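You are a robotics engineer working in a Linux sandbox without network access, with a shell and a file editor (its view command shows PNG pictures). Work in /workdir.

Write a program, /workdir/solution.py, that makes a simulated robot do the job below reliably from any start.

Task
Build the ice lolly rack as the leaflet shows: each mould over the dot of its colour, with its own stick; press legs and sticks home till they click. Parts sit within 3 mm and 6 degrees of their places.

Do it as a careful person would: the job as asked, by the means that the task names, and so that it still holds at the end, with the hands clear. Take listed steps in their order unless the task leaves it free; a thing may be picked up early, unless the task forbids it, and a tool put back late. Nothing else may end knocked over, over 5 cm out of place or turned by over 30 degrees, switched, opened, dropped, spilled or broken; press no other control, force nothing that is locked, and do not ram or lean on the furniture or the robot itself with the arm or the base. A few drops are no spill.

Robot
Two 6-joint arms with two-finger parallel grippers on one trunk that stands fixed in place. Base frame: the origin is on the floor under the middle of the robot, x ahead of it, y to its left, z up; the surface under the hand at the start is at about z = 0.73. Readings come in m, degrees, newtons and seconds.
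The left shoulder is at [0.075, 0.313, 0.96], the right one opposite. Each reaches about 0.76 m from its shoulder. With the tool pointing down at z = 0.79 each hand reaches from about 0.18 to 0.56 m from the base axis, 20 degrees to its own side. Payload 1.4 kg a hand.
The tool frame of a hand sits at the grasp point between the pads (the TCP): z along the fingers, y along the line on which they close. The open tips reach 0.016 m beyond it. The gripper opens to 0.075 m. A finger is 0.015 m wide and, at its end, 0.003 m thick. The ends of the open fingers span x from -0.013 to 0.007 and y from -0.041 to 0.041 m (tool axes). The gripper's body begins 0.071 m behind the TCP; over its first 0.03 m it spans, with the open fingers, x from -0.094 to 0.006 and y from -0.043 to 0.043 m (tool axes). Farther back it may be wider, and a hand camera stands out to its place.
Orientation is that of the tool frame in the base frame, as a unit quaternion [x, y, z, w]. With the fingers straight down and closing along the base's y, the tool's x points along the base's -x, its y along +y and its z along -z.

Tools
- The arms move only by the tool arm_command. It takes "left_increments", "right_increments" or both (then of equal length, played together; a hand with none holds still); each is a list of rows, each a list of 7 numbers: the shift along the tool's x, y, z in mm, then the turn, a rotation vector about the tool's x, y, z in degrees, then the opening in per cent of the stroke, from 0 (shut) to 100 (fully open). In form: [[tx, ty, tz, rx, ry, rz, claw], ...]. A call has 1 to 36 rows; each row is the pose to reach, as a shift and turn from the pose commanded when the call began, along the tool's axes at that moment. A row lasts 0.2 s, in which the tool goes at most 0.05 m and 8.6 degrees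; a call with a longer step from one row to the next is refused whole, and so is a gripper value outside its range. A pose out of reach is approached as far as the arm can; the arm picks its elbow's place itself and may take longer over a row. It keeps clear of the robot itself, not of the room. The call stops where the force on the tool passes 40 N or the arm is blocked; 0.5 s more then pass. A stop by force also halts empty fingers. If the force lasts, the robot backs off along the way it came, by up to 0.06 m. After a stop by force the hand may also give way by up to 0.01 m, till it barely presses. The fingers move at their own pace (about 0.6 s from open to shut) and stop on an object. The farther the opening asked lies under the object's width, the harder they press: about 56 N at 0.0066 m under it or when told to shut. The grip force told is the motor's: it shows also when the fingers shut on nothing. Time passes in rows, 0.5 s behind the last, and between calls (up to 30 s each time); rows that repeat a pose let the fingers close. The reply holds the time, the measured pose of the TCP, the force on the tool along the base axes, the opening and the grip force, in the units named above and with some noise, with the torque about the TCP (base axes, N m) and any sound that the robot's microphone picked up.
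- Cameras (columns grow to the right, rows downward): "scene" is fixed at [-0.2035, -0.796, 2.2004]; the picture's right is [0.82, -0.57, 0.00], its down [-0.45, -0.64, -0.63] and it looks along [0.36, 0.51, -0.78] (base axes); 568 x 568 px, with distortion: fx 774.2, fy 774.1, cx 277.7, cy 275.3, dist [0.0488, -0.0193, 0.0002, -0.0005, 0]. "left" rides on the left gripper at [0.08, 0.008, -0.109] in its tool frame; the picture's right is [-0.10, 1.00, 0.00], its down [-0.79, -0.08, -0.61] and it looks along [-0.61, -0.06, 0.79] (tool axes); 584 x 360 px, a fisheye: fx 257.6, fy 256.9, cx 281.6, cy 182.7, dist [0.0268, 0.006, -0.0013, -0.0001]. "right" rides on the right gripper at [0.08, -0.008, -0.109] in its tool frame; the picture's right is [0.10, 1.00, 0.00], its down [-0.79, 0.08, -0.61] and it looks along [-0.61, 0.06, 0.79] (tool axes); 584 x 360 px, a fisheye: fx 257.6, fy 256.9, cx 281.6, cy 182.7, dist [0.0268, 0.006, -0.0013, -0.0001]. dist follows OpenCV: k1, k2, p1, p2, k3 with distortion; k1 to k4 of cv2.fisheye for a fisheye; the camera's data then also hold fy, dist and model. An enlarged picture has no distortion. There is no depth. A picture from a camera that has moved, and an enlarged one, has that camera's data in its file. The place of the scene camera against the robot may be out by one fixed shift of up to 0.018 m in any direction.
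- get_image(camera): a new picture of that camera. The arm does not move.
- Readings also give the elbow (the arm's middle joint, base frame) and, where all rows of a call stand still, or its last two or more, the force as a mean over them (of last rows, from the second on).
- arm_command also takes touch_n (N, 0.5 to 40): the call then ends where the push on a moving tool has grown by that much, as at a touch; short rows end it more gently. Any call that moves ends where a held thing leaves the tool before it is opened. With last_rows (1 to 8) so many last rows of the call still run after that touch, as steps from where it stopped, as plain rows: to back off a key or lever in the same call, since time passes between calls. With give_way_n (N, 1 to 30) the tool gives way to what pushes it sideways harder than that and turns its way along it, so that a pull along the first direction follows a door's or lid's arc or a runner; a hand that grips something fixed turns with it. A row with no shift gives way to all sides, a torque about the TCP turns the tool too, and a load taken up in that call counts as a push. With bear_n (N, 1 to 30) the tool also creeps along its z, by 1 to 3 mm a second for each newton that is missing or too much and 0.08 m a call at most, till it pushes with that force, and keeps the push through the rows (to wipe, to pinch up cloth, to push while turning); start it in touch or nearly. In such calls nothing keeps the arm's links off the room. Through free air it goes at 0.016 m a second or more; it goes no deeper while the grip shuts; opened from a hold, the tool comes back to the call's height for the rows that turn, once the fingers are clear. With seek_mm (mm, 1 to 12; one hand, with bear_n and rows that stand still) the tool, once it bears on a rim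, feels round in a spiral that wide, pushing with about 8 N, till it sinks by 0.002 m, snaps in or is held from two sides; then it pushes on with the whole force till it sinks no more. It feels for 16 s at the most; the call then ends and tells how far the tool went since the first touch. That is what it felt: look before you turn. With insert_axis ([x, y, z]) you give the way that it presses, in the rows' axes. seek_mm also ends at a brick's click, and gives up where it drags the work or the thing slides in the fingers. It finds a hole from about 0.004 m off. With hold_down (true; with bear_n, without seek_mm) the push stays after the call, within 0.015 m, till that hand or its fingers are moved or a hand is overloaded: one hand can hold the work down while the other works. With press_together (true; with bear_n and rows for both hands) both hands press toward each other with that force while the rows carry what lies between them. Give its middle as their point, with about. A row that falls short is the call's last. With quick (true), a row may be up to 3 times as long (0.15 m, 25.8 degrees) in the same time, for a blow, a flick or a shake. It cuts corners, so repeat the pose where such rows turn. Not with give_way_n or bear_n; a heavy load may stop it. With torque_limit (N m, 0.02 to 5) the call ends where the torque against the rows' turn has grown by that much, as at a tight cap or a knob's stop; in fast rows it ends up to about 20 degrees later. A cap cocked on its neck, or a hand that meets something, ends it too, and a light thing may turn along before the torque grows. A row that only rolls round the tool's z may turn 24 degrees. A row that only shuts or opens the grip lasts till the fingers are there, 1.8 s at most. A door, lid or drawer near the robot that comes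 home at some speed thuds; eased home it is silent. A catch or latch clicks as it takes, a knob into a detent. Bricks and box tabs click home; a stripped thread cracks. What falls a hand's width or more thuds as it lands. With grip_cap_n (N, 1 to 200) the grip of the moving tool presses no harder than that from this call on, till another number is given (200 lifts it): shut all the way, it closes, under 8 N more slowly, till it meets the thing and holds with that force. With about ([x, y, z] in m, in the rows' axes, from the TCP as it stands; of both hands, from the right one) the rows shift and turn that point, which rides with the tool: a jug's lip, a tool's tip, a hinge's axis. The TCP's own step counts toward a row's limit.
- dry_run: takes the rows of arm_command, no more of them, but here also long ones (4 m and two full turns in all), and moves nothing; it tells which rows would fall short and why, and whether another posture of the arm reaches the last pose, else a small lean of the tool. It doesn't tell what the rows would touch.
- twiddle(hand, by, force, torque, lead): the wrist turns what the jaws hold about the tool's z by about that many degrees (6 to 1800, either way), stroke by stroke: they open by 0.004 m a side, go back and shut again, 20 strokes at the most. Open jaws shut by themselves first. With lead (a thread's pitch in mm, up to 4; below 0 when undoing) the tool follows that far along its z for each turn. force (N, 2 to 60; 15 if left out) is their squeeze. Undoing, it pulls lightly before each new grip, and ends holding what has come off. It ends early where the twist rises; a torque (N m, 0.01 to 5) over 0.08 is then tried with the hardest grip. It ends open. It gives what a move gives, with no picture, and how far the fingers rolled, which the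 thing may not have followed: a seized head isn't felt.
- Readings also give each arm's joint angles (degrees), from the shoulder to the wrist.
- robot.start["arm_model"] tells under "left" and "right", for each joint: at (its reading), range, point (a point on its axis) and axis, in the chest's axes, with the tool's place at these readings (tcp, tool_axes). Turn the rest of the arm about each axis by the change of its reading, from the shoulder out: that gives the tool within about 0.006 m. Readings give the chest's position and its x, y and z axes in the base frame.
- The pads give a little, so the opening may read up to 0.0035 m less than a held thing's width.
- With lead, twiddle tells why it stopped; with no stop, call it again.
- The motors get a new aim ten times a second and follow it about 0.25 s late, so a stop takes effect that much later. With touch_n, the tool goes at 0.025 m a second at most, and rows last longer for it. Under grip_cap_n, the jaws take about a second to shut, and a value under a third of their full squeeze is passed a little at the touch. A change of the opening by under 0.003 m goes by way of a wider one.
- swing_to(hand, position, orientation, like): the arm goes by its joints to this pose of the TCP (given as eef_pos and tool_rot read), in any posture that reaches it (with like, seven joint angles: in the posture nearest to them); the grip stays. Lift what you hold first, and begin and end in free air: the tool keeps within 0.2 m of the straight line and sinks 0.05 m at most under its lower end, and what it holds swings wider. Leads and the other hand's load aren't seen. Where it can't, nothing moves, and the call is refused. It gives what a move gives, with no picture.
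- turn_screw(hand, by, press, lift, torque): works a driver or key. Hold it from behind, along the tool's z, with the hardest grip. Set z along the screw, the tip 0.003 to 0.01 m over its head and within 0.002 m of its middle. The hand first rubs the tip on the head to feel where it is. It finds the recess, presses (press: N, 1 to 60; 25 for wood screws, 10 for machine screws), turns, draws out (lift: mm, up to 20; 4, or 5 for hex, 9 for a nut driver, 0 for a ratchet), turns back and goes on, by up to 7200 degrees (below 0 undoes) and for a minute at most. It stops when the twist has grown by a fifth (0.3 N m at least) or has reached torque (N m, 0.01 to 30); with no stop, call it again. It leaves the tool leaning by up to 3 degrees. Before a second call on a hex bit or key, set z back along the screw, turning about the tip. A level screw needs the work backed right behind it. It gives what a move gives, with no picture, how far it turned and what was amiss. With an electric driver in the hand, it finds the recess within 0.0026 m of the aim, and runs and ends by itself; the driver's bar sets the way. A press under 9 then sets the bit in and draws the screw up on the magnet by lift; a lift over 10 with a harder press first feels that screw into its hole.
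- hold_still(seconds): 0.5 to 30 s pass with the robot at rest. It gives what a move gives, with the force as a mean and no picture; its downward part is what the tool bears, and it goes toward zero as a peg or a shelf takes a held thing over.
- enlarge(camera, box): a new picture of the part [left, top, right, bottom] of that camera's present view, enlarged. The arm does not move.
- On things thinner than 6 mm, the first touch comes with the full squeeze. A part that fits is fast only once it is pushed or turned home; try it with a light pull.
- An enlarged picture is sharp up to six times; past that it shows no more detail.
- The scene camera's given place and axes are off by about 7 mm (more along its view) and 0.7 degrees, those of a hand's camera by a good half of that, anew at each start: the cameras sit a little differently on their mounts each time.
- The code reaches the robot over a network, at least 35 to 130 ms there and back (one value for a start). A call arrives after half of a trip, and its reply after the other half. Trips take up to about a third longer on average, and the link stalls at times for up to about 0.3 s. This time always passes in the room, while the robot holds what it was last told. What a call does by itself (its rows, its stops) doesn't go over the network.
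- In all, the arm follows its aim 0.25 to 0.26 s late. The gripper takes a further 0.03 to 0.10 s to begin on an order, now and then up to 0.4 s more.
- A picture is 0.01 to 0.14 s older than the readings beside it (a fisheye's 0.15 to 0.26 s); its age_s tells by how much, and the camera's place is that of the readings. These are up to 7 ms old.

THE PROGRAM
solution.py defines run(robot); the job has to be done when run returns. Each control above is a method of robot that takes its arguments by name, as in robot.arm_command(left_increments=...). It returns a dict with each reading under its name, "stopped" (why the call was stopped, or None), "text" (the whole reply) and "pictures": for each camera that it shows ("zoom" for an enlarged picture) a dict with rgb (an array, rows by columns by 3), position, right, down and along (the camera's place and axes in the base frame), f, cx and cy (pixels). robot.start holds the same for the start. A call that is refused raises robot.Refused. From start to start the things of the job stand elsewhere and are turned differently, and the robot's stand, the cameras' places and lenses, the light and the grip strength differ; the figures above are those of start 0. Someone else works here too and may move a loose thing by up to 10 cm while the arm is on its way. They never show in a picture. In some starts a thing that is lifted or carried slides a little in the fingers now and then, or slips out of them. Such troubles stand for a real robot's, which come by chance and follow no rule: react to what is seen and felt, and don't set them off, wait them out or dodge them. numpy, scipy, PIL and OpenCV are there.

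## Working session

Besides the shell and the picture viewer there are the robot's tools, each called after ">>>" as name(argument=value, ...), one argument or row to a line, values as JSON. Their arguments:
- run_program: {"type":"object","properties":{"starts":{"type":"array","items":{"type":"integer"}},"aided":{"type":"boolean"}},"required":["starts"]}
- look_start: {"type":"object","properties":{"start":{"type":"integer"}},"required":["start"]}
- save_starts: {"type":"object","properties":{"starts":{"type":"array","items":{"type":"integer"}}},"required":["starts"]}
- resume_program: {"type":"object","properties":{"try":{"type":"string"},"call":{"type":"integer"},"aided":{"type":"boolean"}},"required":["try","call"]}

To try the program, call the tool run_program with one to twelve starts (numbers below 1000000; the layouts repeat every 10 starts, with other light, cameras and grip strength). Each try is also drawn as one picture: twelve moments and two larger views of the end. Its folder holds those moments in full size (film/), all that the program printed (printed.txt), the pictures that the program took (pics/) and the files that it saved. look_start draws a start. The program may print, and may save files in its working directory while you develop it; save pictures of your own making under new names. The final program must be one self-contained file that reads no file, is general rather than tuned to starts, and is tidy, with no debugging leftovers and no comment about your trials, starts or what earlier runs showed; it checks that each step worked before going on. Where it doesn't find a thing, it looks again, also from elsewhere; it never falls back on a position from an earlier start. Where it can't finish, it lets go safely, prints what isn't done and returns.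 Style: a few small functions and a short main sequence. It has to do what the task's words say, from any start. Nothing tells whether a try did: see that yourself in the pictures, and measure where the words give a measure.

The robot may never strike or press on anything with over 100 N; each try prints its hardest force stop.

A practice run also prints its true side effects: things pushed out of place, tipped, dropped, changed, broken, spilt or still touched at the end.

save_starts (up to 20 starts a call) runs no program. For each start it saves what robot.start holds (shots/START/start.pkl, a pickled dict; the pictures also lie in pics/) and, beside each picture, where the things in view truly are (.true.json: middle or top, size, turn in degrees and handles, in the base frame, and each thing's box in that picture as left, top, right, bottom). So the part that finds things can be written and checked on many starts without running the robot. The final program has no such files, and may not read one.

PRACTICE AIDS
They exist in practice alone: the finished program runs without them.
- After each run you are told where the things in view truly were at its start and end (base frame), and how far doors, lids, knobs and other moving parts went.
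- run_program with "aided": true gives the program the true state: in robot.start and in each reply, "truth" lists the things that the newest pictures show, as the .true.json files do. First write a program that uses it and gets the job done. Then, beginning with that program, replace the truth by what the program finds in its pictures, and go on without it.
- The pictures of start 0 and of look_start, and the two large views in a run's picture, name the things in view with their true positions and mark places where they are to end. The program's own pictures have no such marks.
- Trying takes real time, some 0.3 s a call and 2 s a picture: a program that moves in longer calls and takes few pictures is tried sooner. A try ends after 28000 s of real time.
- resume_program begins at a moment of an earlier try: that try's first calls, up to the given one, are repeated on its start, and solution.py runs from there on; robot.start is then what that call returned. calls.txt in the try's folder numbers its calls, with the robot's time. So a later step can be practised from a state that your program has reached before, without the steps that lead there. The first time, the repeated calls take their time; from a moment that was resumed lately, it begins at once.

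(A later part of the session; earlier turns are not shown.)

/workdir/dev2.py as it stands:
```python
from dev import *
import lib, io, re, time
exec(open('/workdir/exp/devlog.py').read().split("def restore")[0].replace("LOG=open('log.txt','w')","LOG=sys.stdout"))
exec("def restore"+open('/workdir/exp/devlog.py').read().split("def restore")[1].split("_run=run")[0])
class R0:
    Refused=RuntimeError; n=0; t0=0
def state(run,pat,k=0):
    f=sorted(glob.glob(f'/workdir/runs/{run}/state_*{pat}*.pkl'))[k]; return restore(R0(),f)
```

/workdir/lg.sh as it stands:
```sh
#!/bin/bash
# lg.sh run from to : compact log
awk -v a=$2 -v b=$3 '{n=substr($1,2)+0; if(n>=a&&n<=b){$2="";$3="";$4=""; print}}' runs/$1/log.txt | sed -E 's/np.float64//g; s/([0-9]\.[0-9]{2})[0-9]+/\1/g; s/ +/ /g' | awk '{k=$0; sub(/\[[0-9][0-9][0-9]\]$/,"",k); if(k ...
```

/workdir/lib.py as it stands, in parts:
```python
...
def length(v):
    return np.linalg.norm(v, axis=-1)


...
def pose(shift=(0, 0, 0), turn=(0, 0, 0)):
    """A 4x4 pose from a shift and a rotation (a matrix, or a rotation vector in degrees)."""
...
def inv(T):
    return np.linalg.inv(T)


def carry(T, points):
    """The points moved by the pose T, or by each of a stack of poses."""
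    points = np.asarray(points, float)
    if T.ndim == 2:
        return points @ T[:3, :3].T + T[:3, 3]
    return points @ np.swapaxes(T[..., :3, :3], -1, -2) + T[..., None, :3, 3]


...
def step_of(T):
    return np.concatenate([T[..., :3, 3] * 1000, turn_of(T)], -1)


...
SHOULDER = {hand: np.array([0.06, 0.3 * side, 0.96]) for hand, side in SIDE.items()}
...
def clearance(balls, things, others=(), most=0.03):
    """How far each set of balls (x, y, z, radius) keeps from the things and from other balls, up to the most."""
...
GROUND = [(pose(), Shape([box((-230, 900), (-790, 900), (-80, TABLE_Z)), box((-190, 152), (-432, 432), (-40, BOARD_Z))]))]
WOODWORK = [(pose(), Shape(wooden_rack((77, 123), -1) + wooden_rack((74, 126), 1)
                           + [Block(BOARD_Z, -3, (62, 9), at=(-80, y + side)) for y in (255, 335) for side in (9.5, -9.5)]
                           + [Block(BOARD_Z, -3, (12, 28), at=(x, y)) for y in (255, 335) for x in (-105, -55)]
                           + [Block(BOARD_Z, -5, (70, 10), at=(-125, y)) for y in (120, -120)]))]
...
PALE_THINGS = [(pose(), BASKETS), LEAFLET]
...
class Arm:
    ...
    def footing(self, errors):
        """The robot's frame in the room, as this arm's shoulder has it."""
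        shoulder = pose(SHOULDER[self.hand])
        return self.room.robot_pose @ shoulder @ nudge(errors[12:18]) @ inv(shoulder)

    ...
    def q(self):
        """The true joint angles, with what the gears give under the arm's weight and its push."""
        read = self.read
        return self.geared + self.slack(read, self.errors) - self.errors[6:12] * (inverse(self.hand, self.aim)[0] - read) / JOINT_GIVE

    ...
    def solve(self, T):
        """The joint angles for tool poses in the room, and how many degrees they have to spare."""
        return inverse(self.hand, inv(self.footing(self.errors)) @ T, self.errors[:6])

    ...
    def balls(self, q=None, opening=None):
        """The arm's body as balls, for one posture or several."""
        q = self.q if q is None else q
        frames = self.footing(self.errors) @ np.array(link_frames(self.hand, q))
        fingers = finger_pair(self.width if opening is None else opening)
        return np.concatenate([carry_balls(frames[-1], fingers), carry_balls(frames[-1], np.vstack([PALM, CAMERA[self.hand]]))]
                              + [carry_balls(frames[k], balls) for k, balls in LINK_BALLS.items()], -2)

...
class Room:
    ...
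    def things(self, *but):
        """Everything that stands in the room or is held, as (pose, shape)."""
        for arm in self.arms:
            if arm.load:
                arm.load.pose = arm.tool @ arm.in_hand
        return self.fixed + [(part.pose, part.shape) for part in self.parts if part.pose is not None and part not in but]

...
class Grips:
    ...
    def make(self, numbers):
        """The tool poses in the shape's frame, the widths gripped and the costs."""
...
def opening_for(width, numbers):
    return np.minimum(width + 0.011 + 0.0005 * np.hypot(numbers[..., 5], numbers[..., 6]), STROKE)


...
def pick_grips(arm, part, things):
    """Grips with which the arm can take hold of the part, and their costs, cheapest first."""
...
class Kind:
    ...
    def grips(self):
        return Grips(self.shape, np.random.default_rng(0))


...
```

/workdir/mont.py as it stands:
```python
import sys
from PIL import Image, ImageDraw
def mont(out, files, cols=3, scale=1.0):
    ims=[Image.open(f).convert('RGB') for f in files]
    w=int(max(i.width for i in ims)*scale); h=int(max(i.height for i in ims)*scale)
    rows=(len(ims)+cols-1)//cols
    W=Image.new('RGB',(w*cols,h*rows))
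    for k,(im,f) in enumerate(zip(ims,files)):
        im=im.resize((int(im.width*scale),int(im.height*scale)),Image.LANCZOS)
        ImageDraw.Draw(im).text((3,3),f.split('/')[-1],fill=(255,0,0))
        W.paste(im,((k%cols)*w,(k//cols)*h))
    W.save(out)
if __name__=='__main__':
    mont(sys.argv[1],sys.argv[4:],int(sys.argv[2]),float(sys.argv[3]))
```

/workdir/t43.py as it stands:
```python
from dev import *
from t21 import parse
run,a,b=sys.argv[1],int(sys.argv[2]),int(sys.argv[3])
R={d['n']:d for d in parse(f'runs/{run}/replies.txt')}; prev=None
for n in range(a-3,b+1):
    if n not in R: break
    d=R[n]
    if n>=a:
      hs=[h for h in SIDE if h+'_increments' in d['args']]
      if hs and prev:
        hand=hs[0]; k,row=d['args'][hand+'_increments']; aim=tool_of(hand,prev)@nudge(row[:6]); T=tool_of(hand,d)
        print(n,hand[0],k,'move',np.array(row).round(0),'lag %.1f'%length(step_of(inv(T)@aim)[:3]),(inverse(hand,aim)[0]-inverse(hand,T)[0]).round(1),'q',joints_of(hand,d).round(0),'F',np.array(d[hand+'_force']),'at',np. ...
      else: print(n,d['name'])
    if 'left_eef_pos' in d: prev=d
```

View /workdir/v/a.png

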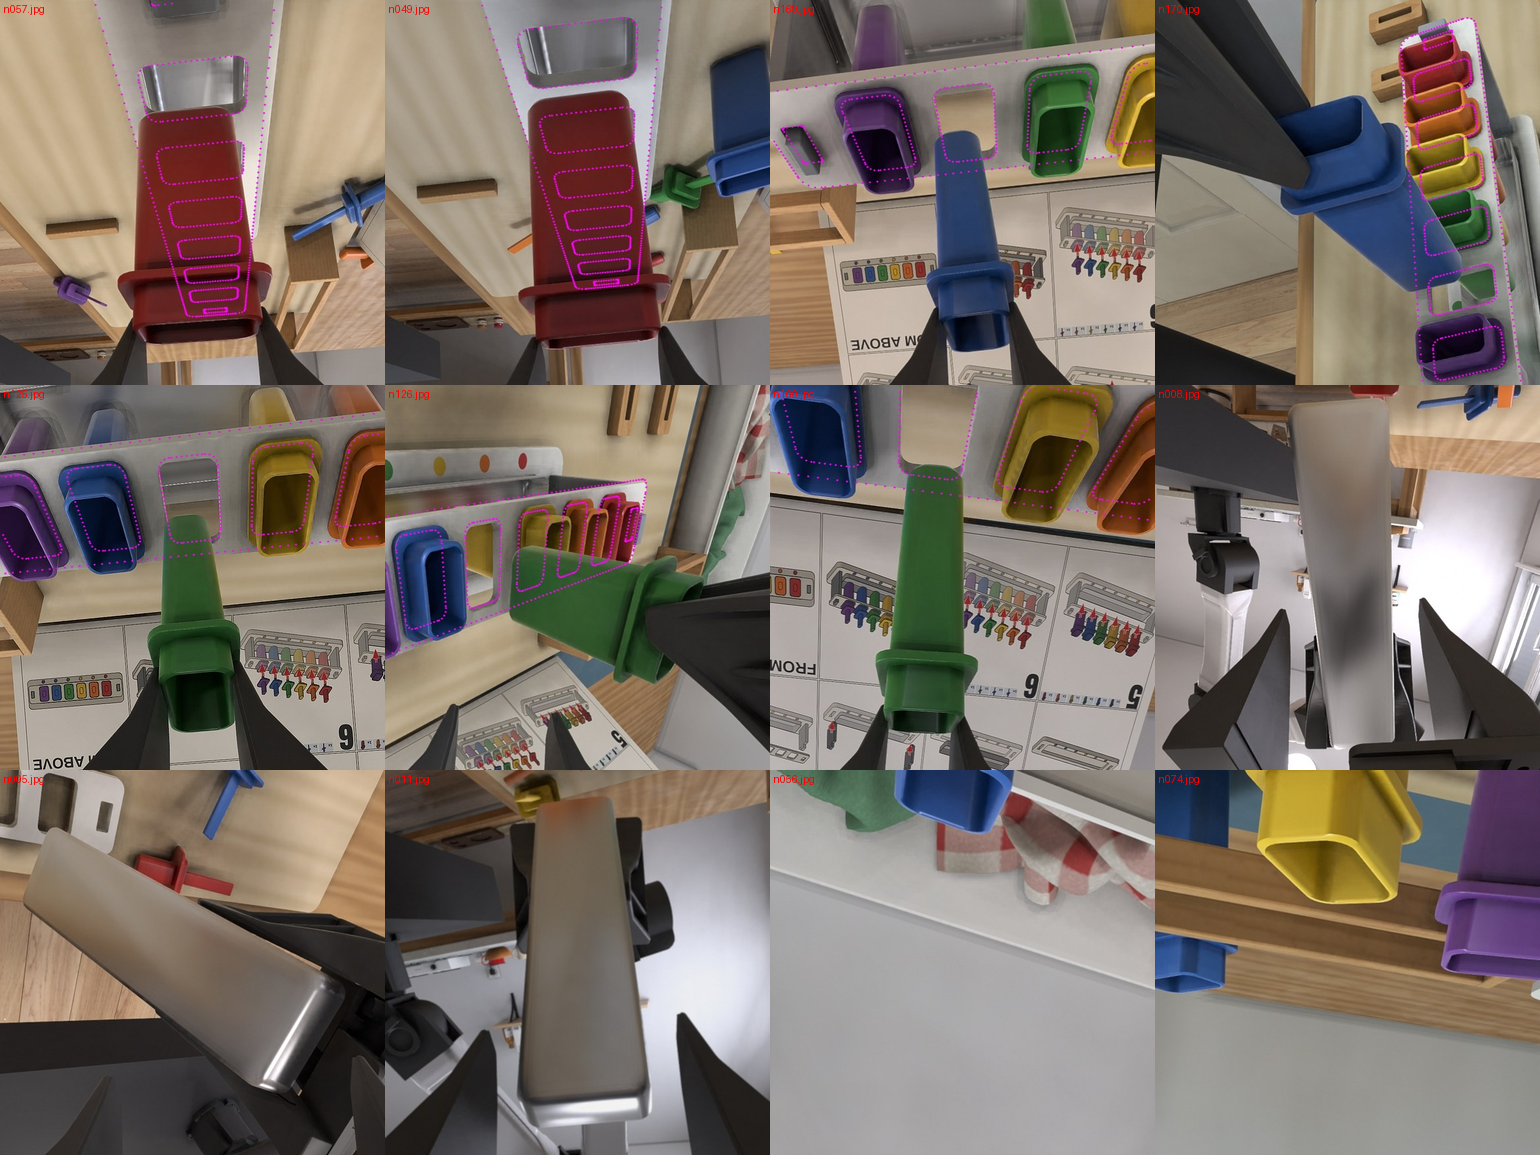

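```bash
cd /workdir && ./lg.sh 021_start37 140 170; ./lg.sh 021_start35 147 196 | grep -v watch;  ./lg.sh 021_start30 1401 1450; ls runs/021_start38/state* runs/021_start31/state* | xargs -n1 basename | tr '\n' ' '
```

```text
#140 [('base', 1.0), ('pan', 0.65), ('leg', 0.81), ('leg', 0.79), ('plate', 0.95), ('red mould', 0.67), ('orange mould', 0.7), ('y
#140 ===== pan 0
#146 inspect 0.96 [0.11 2.16 0.96 0.14 1.77 0.23] [001]
#146 try right 3.48 [ 1. 0. 26.78 20.35 210.9 -6.89 -0.11]
#151 pre-grasp 0.87 [-1.22 -1.35 -1.59 0.43 -1.25 -0.42] [002]
#157 gripped [ 0.58 -0.75 1.44 0.19 0.35 -0.04] 0.05 0.05
#158 own right 2.09 pass None
#162 watch 1 5.54 [-1.15 0.19 1.33 0.39 2.42 -0.5 ] 0.05 [003]
#166 watch 0.93 1.16 [-1.1 1.37 -2.51 4.61 1.05 2.18] 0.05 [004]
#166 onto 0.86 [ 0.36 0.24 -0.36 -0. -0.01 0.09] [ 2.14 0.31 -1.08 -0.08] [005]
#166 in hand [ 0.5 1.33 -2.73 4.83 1.16 1.83]
#166 TROUBLE the pan has slid in the fingers
#166 ===== pan 1
#166 own right 14.01 pass ((19.94), (0.05), array([ 0. , 59.73, 1.49, 54.2 , 54.2 , -77.67]), array([ -89.23, -145.58, 123.86, 40.
#170 watch 0.95 5.88 [-2.15 0.43 3.05 1.23 3.26 0.63] 0.05 [007]
#147 [('base', 1.0), ('pan', 0.77), ('leg', 0.86), ('leg', 0.81), ('plate', 0.95), ('red mould', 0.78), ('orange mould', 0.69), ('
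#147 ===== pan 0
#153 inspect 0.76 [ 0.32 1.33 3.79 -0.18 0.23 0.06] [001]
#153 try right 11.77 [ 1. 0. 27.65 18.9 211.79 -3.68 -3.67]
#157 pre-grasp 0.93 [-0.59 -0.14 0.63 -0.08 -0.24 -0.03] [002]
#162 gripped [-0.04 0.15 -0.27 0.04 -0.1 0.24] 0.05 0.05
#163 own right 11.26 pass ((19.61), (0.05), array([ -0. , -26.61, 8.54, 11. , 11. , -89.51]), array([-123.03, -74.44, 187.98, 95.5
#185 pre-grasp 0 [ 0. 0. 0. -0. -0. 0.] [008]
#185 TROUBLE the pan is no longer where it was
#185 ===== pan 1
#185 own right 3.30 pass None
#195 onto 0.87 [-0.35 0.24 0.2 0.02 -0.01 0.06] [-0.23 -1.88 0.4 -0.47] [011]
#195 in hand [-0.5 2.11 -1.13 6.06 0.25 3.29]
#195 TROUBLE the pan has slid in the fingers
#195 ===== pan 2
#195 own right 13.4 pass ((19.94), (0.05), array([ 0. , 59.73, 1.49, 54.2 , 54.2 , -77.67]), array([-103.96, -105.7 , 179.8 , 35.5
#1401 onto 0.34 [ 0.02 -6.56 -0.23 -0. 0. -0. ] [-0.46 -0.54 0.23 -0.35 -0.44 0.81] [203]
#1401 sits red stick 0.68 [ 0.35 -2.51 0.4 0.18 -0.03 -0.71] [206]
#1401 ===== orange stick 0
#1409 inspect 0.79 [ 1.29 -0.39 -0.72 1.12 -1.29 -10.44] [209]
#1409 TROUBLE neither hand can get at the orange stick
#1409 ===== yellow stick 0
#1415 inspect 0.77 [ 0.61 1.4 -1.49 5.38 2. 12.76] [210]
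#1415 try left 2.23 [ 0. 0. 3.7 38.88 168.44 -16.46 5.31]
#1423 pre-grasp 0.93 [ 1.26 -1.87 -0.35 -0.1 -0.25 0.33] [211]
#1429 gripped [-0.81 -1.81 -0.28 -0.07 -0.18 -0.13] 0.00 0.00
#1430 own left 0.15 pass None
#1434 watch 0.92 1.35 [ 0.6 2.07 4.37 9.35 -0.34 -1.79] 0.00 [212]
#1438 watch 0.82 0.91 [-0.12 2.33 3.22 8.99 0.28 -1.88] 0.00 [213]
#1438 onto 0.73 [ 1.16 -2.74 0.15 0. 0. -0. ] [-0.74 -0.34 0.56 -0.08] [214]
#1438 in hand [ 0.08 2.56 3.54 9.08 0.18 -1.95]
#1438 TROUBLE the yellow stick has slid in the fingers
#1438 ===== yellow stick 1
#1438 own left 13.34 pass ((4.38), (0.00), array([ -7.64, -0. , -22.53, 83.38, 0. , 159.52]), array([-107.74, -314.69, 273.08, -95
#1445 watch 0.95 1.44 [ 0.55 -1.56 1.53 -4.46 -0.67 1.03] 0.00 [216]
#1448 pre-grasp 0.96 [ 0.61 2.47 3.88 -0.27 -0.25 0.66] [217]
state_0145_surveyed.pkl state_0159_held_pan.pkl state_0175_above_pan.pkl state_0210_above_pan.pkl state_0224_done_pan.pkl state_0243_held_leg.pkl state_0256_above_leg.pkl state_0274_done_leg.pkl state_0296_held_leg.pkl state_0304_above_leg.pkl state_0323_done_leg.pkl state_0343_held_plate.pkl state_0351_above_plate.pkl state_0430_done_plate.pkl state_0453_held_red_mould.pkl state_0456_above_red_mould.pkl state_0471_done_red_mould.pkl state_0489_held_orange_mould.pkl state_0496_above_orange_mould.pkl state_0508_done_orange_mould.pkl state_0528_held_yellow_mould.pkl state_0535_above_yellow_mould.pkl state_0549_above_yellow_mould.pkl state_0559_above_yellow_mould.pkl state_0573_done_yellow_mould.pkl state_0618_held_purple_mould.pkl state_0655_passed_purple_mould.pkl state_0661_above_purple_mould.pkl state_0734_done_purple_mould.pkl state_0756_held_green_mould.pkl state_0764_above_green_mould.pkl state_0776_done_green_mould.pkl state_0826_held_blue_mould.pkl state_0834_passed_blue_mould.pkl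 state_0854_passed_blue_mould.pkl state_0860_above_blue_mould.pkl state_0918_done_blue_mould.pkl state_0952_held_yellow_stick.pkl state_0959_passed_yellow_stick.pkl state_0975_passed_yellow_stick.pkl state_0984_above_yellow_stick.pkl state_1140_held_green_stick.pkl state_1159_passed_green_stick.pkl state_1164_above_green_stick.pkl state_1173_above_green_stick.pkl state_0147_surveyed.pkl state_0165_held_pan.pkl state_0174_above_pan.pkl state_0196_done_pan.pkl state_0214_held_leg.pkl state_0221_above_leg.pkl state_0241_done_leg.pkl state_0260_held_leg.pkl state_0268_above_leg.pkl state_0287_done_leg.pkl state_0304_held_plate.pkl state_0321_above_plate.pkl state_0341_above_plate.pkl state_0362_done_plate.pkl state_0406_held_yellow_mould.pkl state_0425_passed_yellow_mould.pkl state_0431_above_yellow_mould.pkl state_0443_done_yellow_mould.pkl state_0464_held_green_mould.pkl state_0472_above_green_mould.pkl state_0485_above_green_mould.pkl state_0564_done_green_mould.pkl state_0606_held_purple_mould.pkl state_0622_passed_purple_mould.pkl state_0628_above_purple_mould.pkl state_0723_above_purple_mould.pkl state_0737_done_purple_mould.pkl state_0793_held_blue_mould.pkl state_0812_above_blue_mould.pkl state_0847_done_blue_mould.pkl state_0889_held_red_mould.pkl state_0896_above_red_mould.pkl state_0977_done_red_mould.pkl state_1065_held_yellow_stick.pkl state_1081_passed_yellow_stick.pkl state_1091_above_yellow_stick.pkl state_1252_held_green_stick.pkl state_1269_passed_green_stick.pkl state_1276_above_green_stick.pkl 
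```

```bash
cd /workdir && ./lg.sh 021_start38 754 772; ./lg.sh 021_start38 864 871;  ./lg.sh 021_start38 977 1032; R=runs/021_start38; python3 mont.py v/a.png 3 0.8 $R/n110.jpg $R/n112.jpg $R/n139.jpg $R/n155.jpg $R/n160.jpg $R/n161.jpg
```

```text
#754 TROUBLE the fingers have missed the red mould
#754 ===== orange mould 1
#762 inspect 0.70 [-0.33 0.55 -0.63 0.09 0.03 0.47] [110]
#762 inspect wider 0.02 0.72 [111]
#762 try left 6.62 [ 1. 1. 13.53 1.21 323.33 -0.35 16.94]
#766 pre-grasp 0.75 [ 0.56 -0.32 0.01 -0.39 0.05 -0.17] [112]
#767 gripped [ 6.57 -1.96 2.16 0.24 -0.01 -0. ] 0.06 0.04
#770 TROUBLE the fingers have missed the orange mould
#770 ===== blue mould 1
#864 TROUBLE the fingers have missed the red mould
#864 ===== orange mould 2
#871 inspect 0.80 [-0.76 -0.34 0.28 -0.18 -0.11 -0.67] [139]
#871 TROUBLE neither hand can get at the orange mould
#871 ===== red mould 3
#977 onto 0.80 [-1.41 1.32 0.12 -0. 0.01 0. ] [ 1.64 0.54 -1.11 -1.46 -0.7 0.41] [147]
#977 sits red mould 0.83 [-0.21 1.12 -0.12 0.28 -0.16 0.27] [150]
#977 ===== orange mould 3
#984 inspect 0.76 [-1.21 -0. -0.51 0.03 0.17 0.56] [153]
#984 TROUBLE neither hand can get at the orange mould
#984 ===== orange mould 4
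#990 inspect 0.71 [ 4.54 -1.93 2.09 -0.49 0.14 -1.11] [154]
#990 inspect wider 0.02 0.74 [155]
#990 TROUBLE neither hand can get at the orange mould
#990 ===== orange mould 5
#997 inspect 0.76 [-2.23 0.89 -0.71 0.25 -0.36 0.39] [156]
#997 TROUBLE neither hand can get at the orange mould
#997 ===== orange mould 6
#1004 inspect 0.74 [ 0.1 0.5 -1.07 0.08 0.09 0.26] [157]
#1004 inspect wider 0.02 0.74 [158]
#1004 TROUBLE neither hand can get at the orange mould
#1004 ===== orange mould 7
#1010 inspect 0.77 [-1.74 1.67 -1.05 -0.33 0.29 -0.04] [159]
#1010 try left 7.44 [ 1. 1. 12.76 0.41 326.51 -0.94 21.88]
#1015 pre-grasp 0.76 [ 2.09 -0.71 0.89 -0.75 -0.2 0.08] [160]
#1021 gripped [-0.58 1.48 -0.11 -0.07 -0.22 0.01] 0 0.04
#1023 TROUBLE the fingers have missed the orange mould
#1024 ===== orange mould 8
#1032 inspect 0 [-0. -0. 0. 0. -0. -0.] [161]
#1032 inspect wider 0.02 0.81 [162]
#1032 TROUBLE neither hand can get at the orange mould
#1032 ===== red stick 0
```

View /workdir/v/a.png

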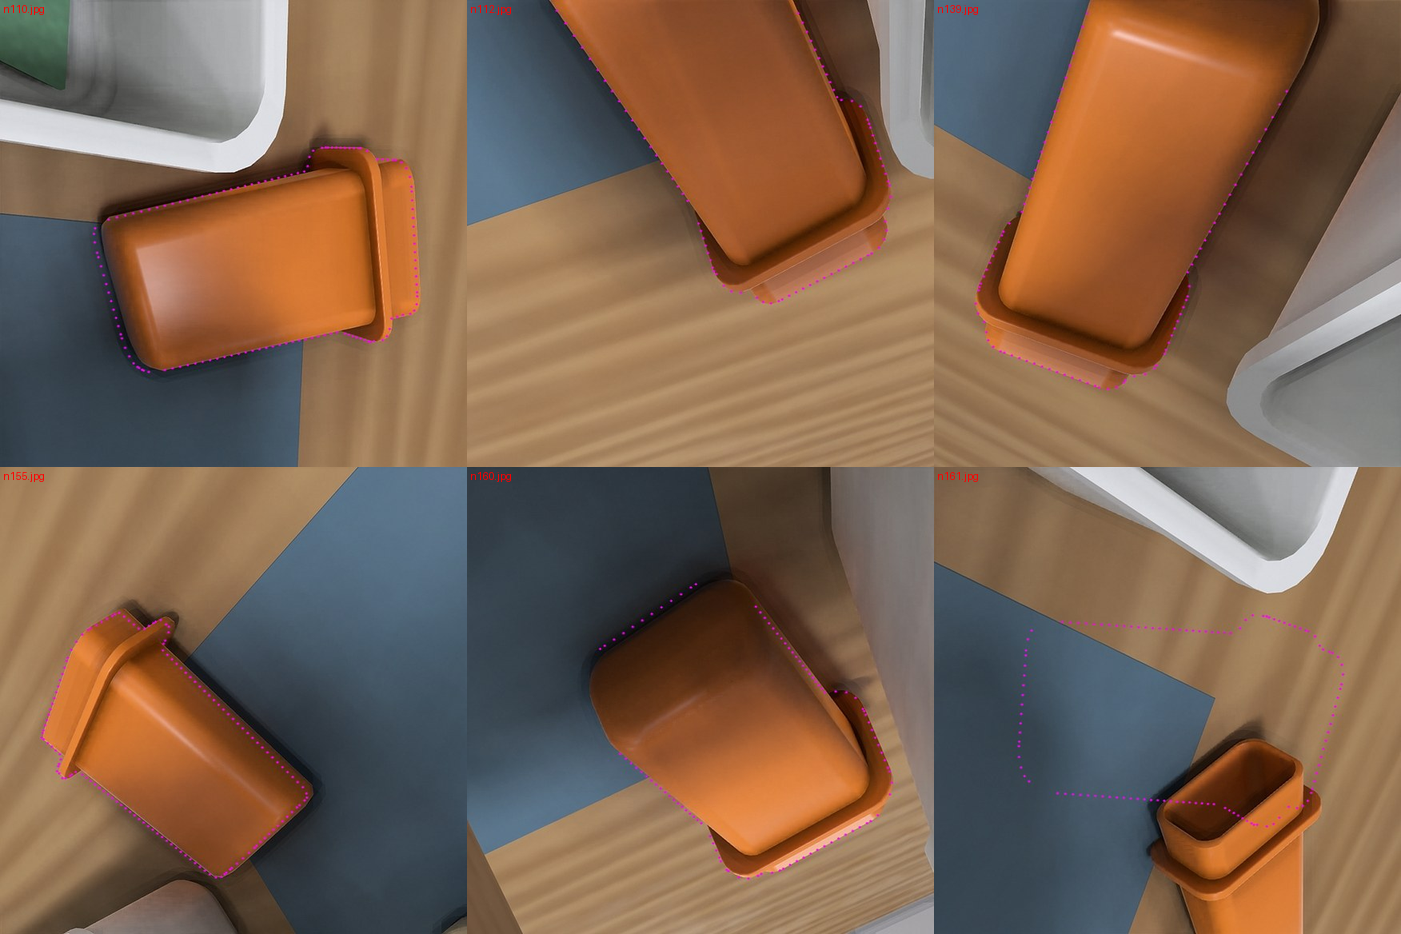

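```bash
cd /workdir && cat > t47.py <<'E'
from dev2 import *
room=state('021_start38','done_red_mould'); p=[p for p in room.parts if p.name=='orange mould'][0]; arm=room.arms[0]
print(step_of(p.pose), 'robot frame',carry(inv(room.robot_pose)@p.pose,[[0,0,-0.065],[0,0,0.015]]).round(3), 'room',carry(p.pose,[[0,0,-0.065],[0,0,0.015]]).round(3), p.pose[:3,:3].round(2))
print('from shoulder',length(carry(inv(arm.footing(arm.errors))@p.pose,[[0,0,-0.065],[0,0,0.015]])-SHOULDER['left']))
def rep(things,tag):
    t=time.time(); n,c=pick_grips(arm,p,things); T,w,g=p.kind.grips.make(n); q,sp=arm.solve(p.pose@T)
    print(tag,'%.1fs'%(time.time()-t))
    for k in range(4):
        o=opening_for(w[k],n[k]); b=arm.balls(q[k],o)
        print('  ',n[k].round(0),'cost %.1f grip %.1f w %.0f spare %.1f'%(c[k],g[k],w[k]*1e3,sp[k]),q[k].round(0),[round(1e3*float(clearance(b[None],[th])[0]),1) for th in (GROUND[0],WOODWORK[0],PALE_THINGS[0],(p.pose,p.shape))])
rep(room.things(p),'all')
rep(GROUND+WOODWORK,'no tray')
rep(GROUND,'ground')
E
OMP_NUM_THREADS=1 python3 t47.py | sed -E 's/ +/ /g'
```

```text
[256.16 464.98 -15.17 59.27 75.74 81.86] robot frame [[0.7 0.39 0.74]
 [0.78 0.41 0.74]] room [[ 0.19 0.45 -0.02]
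 [ 0.27 0.47 -0.01]] [[-0.24 -0.07 0.97]
 [ 0.97 -0.02 0.24]
 [ 0. 1. 0.08]]
from shoulder [0.69 0.76]
all 2.7s
 [ 1. 1. 9. -48. 317. -21. 7.] cost 12.1 grip 1.8 w 34 spare 11.0 [ -0. 85. 33. 16. -32. -2.] [0.8, 0.7, 1.6, 6.2]
 [ 1. 1. 9. -44. 318. -18. 11.] cost 12.5 grip 1.9 w 36 spare 12.9 [ 0. 84. 35. 14. -29. 1.] [0.6, 0.9, 0.4, 7.1]
 [ 1. 1. 9. -43. 316. -19. 10.] cost 12.9 grip 1.9 w 36 spare 3.4 [ 0. 88. 25. 21. -29. 1.] [1.1, 1.2, -0.0, 6.9]
 [ 1. 1. 9. -53. 317. -23. 8.] cost 13.6 grip 2.2 w 34 spare 7.6 [ -1. 86. 29. 19. -34. -3.] [-0.4, 1.4, 2.8, 6.3]
no tray 1.2s
 [ 1. 1. 5. -25. 317. 7. 9.] cost 0.9 grip 0.5 w 38 spare 16.8 [ 8. 82. 39. 9. 3. 6.] [6.7, 15.2, -16.4, 6.6]
 [ 1. 1. 5. -44. 317. 10. 6.] cost 1.0 grip 0.7 w 36 spare 32.2 [ 9. 75. 54. 0. 6. 4.] [6.0, 9.8, -21.2, 6.5]
 [ 1. 1. 6. -46. 315. 7. 2.] cost 1.0 grip 0.6 w 36 spare 28.1 [ 8. 75. 50. 6. 3. -1.] [5.8, 6.5, -18.5, 6.4]
 [ 1. 1. 10. -26. 321. 4. 14.] cost 1.2 grip 1.0 w 36 spare 28.8 [ 7. 77. 51. -2. -1. 11.] [7.1, 12.0, -14.3, 7.1]
ground 0.9s
 [ 1. 1. 4. -26. 316. 7. 8.] cost 0.9 grip 0.5 w 38 spare 14.8 [ 8. 82. 37. 11. 3. 5.] [5.9, 13.0, -17.5, 6.6]
 [ 1. 1. 4. -31. 317. 6. 4.] cost 0.9 grip 0.3 w 36 spare 22.7 [ 8. 79. 44. 5. 2. 1.] [4.3, 3.4, -20.4, 5.7]
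 [ 1. 1. 6. -57. 314. -3. -3.] cost 1.0 grip 0.7 w 34 spare 31.1 [ 6. 74. 53. 7. -9. -8.] [6.2, -8.9, -8.5, 5.6]
 [ 1. 1. 5. -57. 309. 4. 3.] cost 1.1 grip 0.6 w 34 spare 18.5 [ 8. 78. 40. 19. 0. -1.] [5.0, 3.4, -14.1, 5.7]
```

```bash
cd /workdir && OMP_NUM_THREADS=1 python3 t43.py 021_start38 689 693 | sed -E 's/ +/ /g'; OMP_NUM_THREADS=1 python3 t43.py 021_start38 634 639 | sed -E 's/ +/ /g'; OMP_NUM_THREADS=1 python3 t43.py 021_start30 1305 1312 | sed -E 's/ +/ /g';  OMP_NUM_THREADS=1 python3 t43.py 021_start38 662 668 | sed -E 's/ +/ /g'; grep -h "press on" runs/021_start3*/log.txt | wc -l
```

```text
689 l 4 move [-2. -3. 6. 0. 0. 0. 4.] lag 6.8 [-0. 0.6 -0.2 0.3 -0.1 -0.1] q [-53. 66. 42. 38. -3. 113.] F [ 2.2 -2.9 0.1] at [ 0.5 -0.19 0.86] 
690 l 5 move [-19. -34. 21. 6. -4. -0. 4.] lag 40.1 [-0. 2.3 0.3 3.5 0.8 -0.5] q [-53. 66. 42. 40. -3. 113.] F [ 1.3 -0.7 5.5] at [ 0.5 -0.19 0.86] snap
691 l 5 move [-19. -34. 22. 6. -4. -0. 4.] lag 42.2 [ 0.1 2.3 0.3 3.9 1.2 -0.5] q [-53. 66. 42. 40. -3. 113.] F [-1.1 1.1 7.7] at [ 0.5 -0.19 0.86] 
692 l 5 move [-17. -33. 22. 6. -4. -1. 4.] lag 51.5 [ 0.1 3.2 -0.8 6.1 1.5 -0.9] q [-53. 66. 40. 40. -4. 113.] F [ 0.3 -1.8 0.5] at [ 0.5 -0.19 0.86] 
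693 l 9 move [ 1. -3. -64. 0. 0. -0. 4.] lag 11.1 [-0.2 -0.8 0.4 -1.5 -0.6 -0. ] q [-53. 52. 57. 39. -3. 113.] F [ 2.3 -1. 0.1] at [ 0.47 -0.16 0.91] 
634 r 5 move [25. -5. -7. 0. 5. -3. 0.] lag 24.9 [ 0. 0.2 0.8 4.4 -0.1 -0. ] q [ 27. 30. 147. -76. 26. 6.] F [1. 0.2 1. ] at [ 0.48 -0.16 0.86] pop
635 r 5 move [20. -3. -4. 0. 4. -2. 0.] lag 18.9 [0.2 0.6 0.2 3.2 0.2 0.2] q [ 27. 31. 147. -76. 26. 5.] F [-0.6 -0.8 5.6] at [ 0.48 -0.16 0.86] 
636 r 5 move [28. -5. -7. 0. 5. -3. 0.] lag 27.9 [-0. 1.3 0.4 3.9 -0.2 0. ] q [ 27. 31. 147. -76. 26. 5.] F [0.9 0.6 7.7] at [ 0.48 -0.16 0.85] 
637 r 5 move [37. -6. -9. 0. 7. -3. 0.] lag 35.6 [ 0. 1.4 0.7 5.1 -0.4 0.1] q [ 27. 31. 147. -76. 25. 5.] F [-0.6 -0.6 13.6] at [ 0.48 -0.16 0.85] 
638 r 5 move [ 47. -8. -11. 0. 9. -4. 0.] lag 58.8 [-0. 2.5 -0.3 10.6 -1.1 0.1] q [ 27. 31. 148. -79. 26. 5.] F [-1.4 -0.9 2.6] at [ 0.48 -0.16 0.86] 
639 r 6 move [-39. 1. -6. -0. 0. -0. 0.] lag 17.6 [-0. -1.2 1. -3.9 0.4 -0. ] q [ 27. 21. 147. -64. 26. 5.] F [ 2.9 1.6 -5.5] at [ 0.48 -0.16 0.89] 
1305 l 6 move [ 2. -1. 8. 0. -0. 0. 0.] lag 2.1 [ 0. -0.3 0. 0.2 -0. 0. ] q [-17. 30. 89. 45. -7. -14.] F [-0.6 1.2 6.9] at [0.47 0.18 0.88] 
1306 l 4 move [ 5. -0. 7. -0. 1. 0. 0.] lag 8.0 [-0.1 0.9 0.2 0.2 -0.2 -0.3] q [-17. 30. 89. 45. -7. -14.] F [-0.5 0.6 5.4] at [0.47 0.18 0.88] 
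1307 l 5 move [ 3. 1. -0. -0. 0. 0. 0.] lag 3.3 [ 0.1 -0.4 0.3 0.4 0. 0.2] q [-17. 30. 89. 45. -7. -14.] F [ 0.8 -0.1 5.4] at [0.47 0.18 0.88] 
1308 l 5 move [ 6. 1. 7. -0. 1. 0. 0.] lag 6.7 [-0. 0.6 0.3 0.2 -0. -0. ] q [-17. 30. 90. 44. -7. -14.] F [ 0.1 -0.3 7.9] at [0.47 0.18 0.88] snap
1309 l 5 move [ 9. 1. 9. -0. 2. 0. 0.] lag 11.8 [0.2 1.2 0.4 0.3 0.2 0.1] q [-18. 30. 90. 44. -7. -14.] F [-3.8 2.4 11.6] at [0.46 0.18 0.88] 
1310 l 5 move [11. 1. 9. -1. 2. 0. 0.] lag 14.1 [-0.2 1. 1. 0.2 -0.2 -0.2] q [-17. 30. 90. 44. -7. -14.] F [ 0.4 0.5 15.1] at [0.46 0.18 0.88] 
1311 l 5 move [14. 2. 11. -1. 3. 0. 0.] lag 16.9 [-0. 1.6 0.5 1. -0.1 -0.1] q [-17. 30. 90. 44. -7. -14.] F [ 0.7 0. 19.2] at [0.46 0.18 0.88] snap
1312 l 5 move [-42. -6. -41. 3. -10. -1. 0.] lag 55.4 [ 0.1 -5.3 -1.4 -3.6 0.6 0.2] q [-18. 30. 89. 45. -7. -14.] F [ 5. -1.4 6.3] at [0.47 0.18 0.88] pop
662 l 5 move [-3. 7. 15. -3. -1. 0. 4.] lag 16.3 [-0. 1.2 0.8 0.4 -0.9 -0.1] q [-22. 51. 59. 68. -2. -98.] F [ 5.5 -1.8 1.9] at [0.5 0.08 0.86] snap
663 l 5 move [-4. 10. 16. -3. -1. 0. 4.] lag 17.4 [-0.1 1. 1.4 0.2 -0.9 -0.1] q [-22. 52. 58. 69. -2. -98.] F [-2. 0.6 7.7] at [0.5 0.08 0.86] 
664 l 5 move [-3. 10. 16. -3. -1. 0. 4.] lag 17.9 [-0. 2.2 -0.7 1.9 -1. 0.1] q [-22. 51. 59. 68. -2. -98.] F [ 0.5 -0.8 12.3] at [0.5 0.08 0.86] 
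665 l 5 move [ -5. -11. -22. 3. 0. -1. 4.] lag 23.6 [ 0.4 -3. 0.7 -1.4 -0.2 -0.2] q [-22. 51. 58. 68. -2. -97.] F [ 0.7 -2.4 6. ] at [0.5 0.08 0.86] 
666 l 5 move [18. -6. -6. 2. 4. 1. 4.] lag 16.7 [-0.8 0.4 -1.3 -0.7 2.4 -0.3] q [-22. 51. 59. 68. -2. -97.] F [-1.9 2.9 4.3] at [0.5 0.08 0.86] 
667 l 5 move [-20. 33. 44. -9. -6. 1. 4.] lag 54.5 [ 0.3 3.7 2.8 2. -4. 0.5] q [-22. 51. 59. 69. -2. -98.] F [-4.3 0.4 13.7] at [0.5 0.08 0.86] 
668 l 4 move [ 8. -29. -72. 11. 6. -1. 4.] lag 71.0 [ 0.7 -7.4 0.5 -4.6 4.1 -0.8] q [-22. 51. 57. 69. -2. -97.] F [-3.5 1.2 0.1] at [0.5 0.08 0.86] pop
278
```

```bash
cd /workdir && for s in 30 31 32 33 35 36 37 38; do echo -n "$s: "; grep -E "press on|HEARD|=====" runs/021_start$s/log.txt | awk '{$1="";$2="";$3="";$4=""; print}' | sed -E 's/ +/ /g; s/ HEARD .*heard: ([a-z, ]*).*/\1/; s/ press on (leg|[a-z]* stick) (\S+) (\S+) \[.*\] (\S+)/\1:\2,\3/; s/ ===== ([a-z]*) ?([a-z]*).*/|\1/; s/leg:0,/L/; s/snap/S/g; s/pop/p/g; s/, //g' | tr '\n' ' '; echo; done
```

```text
30: |pan |leg S |leg p S L4 L8 L12 leg:1.5,6 leg:-1.5,6 L17 p S L4 L8 L12 leg:1.5,6 leg:-1.5,6 L17 S |plate pp S p SS pp S L4 L8 L12 leg:1.5,6 leg:-1.5,6 L17 S |red |red |red |orange pp S L4 L8 L12 leg:1.5,6 leg:-1.5,6 L17 S L4 |yellow p p S L4 L8 L12 leg:1.5,6 leg:-1.5,6 L17 S |green pp SS pp S L4 L8 L12 leg:1.5,6 leg:-1.5,6 L17 S |blue pp S p S S |purple |red pp S p S L4 L8 L12 leg:1.5,6 leg:-1.5,6 L17 S |red pp S S p S p red stick:0,4 S red stick:0,8 red stick:0,12 p red stick:1.5,6 red stick:-1.5,6 red stick:0,17 S L4 L8 L12 leg:1.5,6 leg:-1.5,6 L17 S |orange |yellow |yellow 
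31: |pan |leg S |leg S |plate pp S p S p S S p p S L4 L8 L12 leg:1.5,6 leg:-1.5,6 L17 S |red |orange |yellow |green |blue |purple |purple p L4 L8 L12 leg:1.5,6 leg:-1.5,6 L17 S |green |blue |blue |blue p p S S |red |orange |yellow pp |yellow S L4 L8 L12 leg:1.5,6 leg:-1.5,6 L17 S |yellow pp |green S p |green S L4 L8 L12 leg:1.5,6 leg:-1.5,6 L17 S L4 |green 
32: |pan |leg S |leg S |plate pp SS |red |orange |yellow |green |blue |purple p p |purple |purple S L4 L8 L12 leg:1.5,6 leg:-1.5,6 L17 S L4 p pS p |red L4 L4 L8 |red L4 L4 |yellow L4 L8 L4 L8 
33: |pan |leg S p S |leg S |plate pp SS pp S L4 L8 L12 leg:1.5,6 leg:-1.5,6 L17 S |red |red |red pp S L4 L8 L12 leg:1.5,6 leg:-1.5,6 L17 S p S L4 |orange |yellow |green |green |blue |purple |orange |orange |purple |orange pp |purple L4 L8 L4 |orange |purple L4 L8 L4 |orange L4 L4 L8 |purple L4 L4 |orange L4 L4 |purple L4 L4 L8 |orange |purple L4 L4 
35: |pan |pan |pan |pan |leg S |leg S |plate p p L4 S L8 L12 leg:1.5,6 leg:-1.5,6 L17 S L4 |red |orange |yellow |green |blue |purple |purple |orange pp S p S L4 L8 L12 leg:1.5,6 leg:-1.5,6 L17 S L4 |blue |blue |blue |blue |blue |blue |blue |blue p p S S pp S L4 L8 L12 leg:1.5,6 leg:-1.5,6 L17 S |red pp |red S L4 L8 L12 leg:1.5,6 leg:-1.5,6 L17 S |red pp |orange S p |orange S p S L4 L8 L12 leg:1.5,6 leg:-1.5,6 L17 S L4 
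36: |pan |leg S |leg S p S |plate p p S S |red pp S L4 L8 L12 leg:1.5,6 leg:-1.5,6 L17 S L4 |orange pp SS |yellow |green |blue |purple p p S p S L4 L8 L12 leg:1.5,6 leg:-1.5,6 L17 S L4 |green |blue |green |green |green pp SS |red p S |red |red pp |orange S p S p S p S |orange p S p S L4 L8 L12 leg:1.5,6 leg:-1.5,6 L17 S |orange |yellow |yellow |yellow 
37: |pan |pan |pan |pan |leg S p S L4 |leg S |plate pp L4 S L8 L12 leg:1.5,6 leg:-1.5,6 L17 S L4 |red p pS p S p S L4 L8 L12 leg:1.5,6 leg:-1.5,6 L17 S L4 |orange p L4 L8 L12 p leg:1.5,6 S leg:-1.5,6 L17 S |yellow pp S L4 L8 L12 leg:1.5,6 leg:-1.5,6 L17 S |green |blue |purple p L4 L8 L12 leg:1.5,6 leg:-1.5,6 L17 p S L4 L8 L12 leg:1.5,6 leg:-1.5,6 L17 |green S L4 |green |green pp S L4 L8 L12 leg:1.5,6 leg:-1.5,6 L17 S |red pp S p S p S p S p S p S S p S red stick:0,4 p red stick:0,8 S red stick:0,12 p red stick:1.5,6 red stick:-1.5,6 red stick:0,17 S p S L4 L8 L12 leg:1.5,6 leg:-1.5,6 L17 S L4 |orange pp S |orange |orange 
38: |pan |leg S |leg S |plate p p SS pp SS |red |orange |yellow |green pp S S pp S L4 L8 L12 leg:1.5,6 leg:-1.5,6 L17 p S L4 L8 L12 leg:1.5,6 leg:-1.5,6 L17 |blue |purple p |purple |purple S L4 L8 L12 leg:1.5,6 leg:-1.5,6 L17 p S L4 L8 |purple S |red |orange |blue |red |orange |red pp S L4 L8 L12 leg:1.5,6 leg:-1.5,6 L17 S L4 |orange |orange |orange |orange |orange |orange |red |yellow pp SS pp |yellow S p S L4 L8 L12 leg:1.5,6 leg:-1.5,6 L17 S |yellow pp |green SS pp |green S p S L4 L8 L12 leg:1.5,6 leg:-1.5,6 L17 
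```

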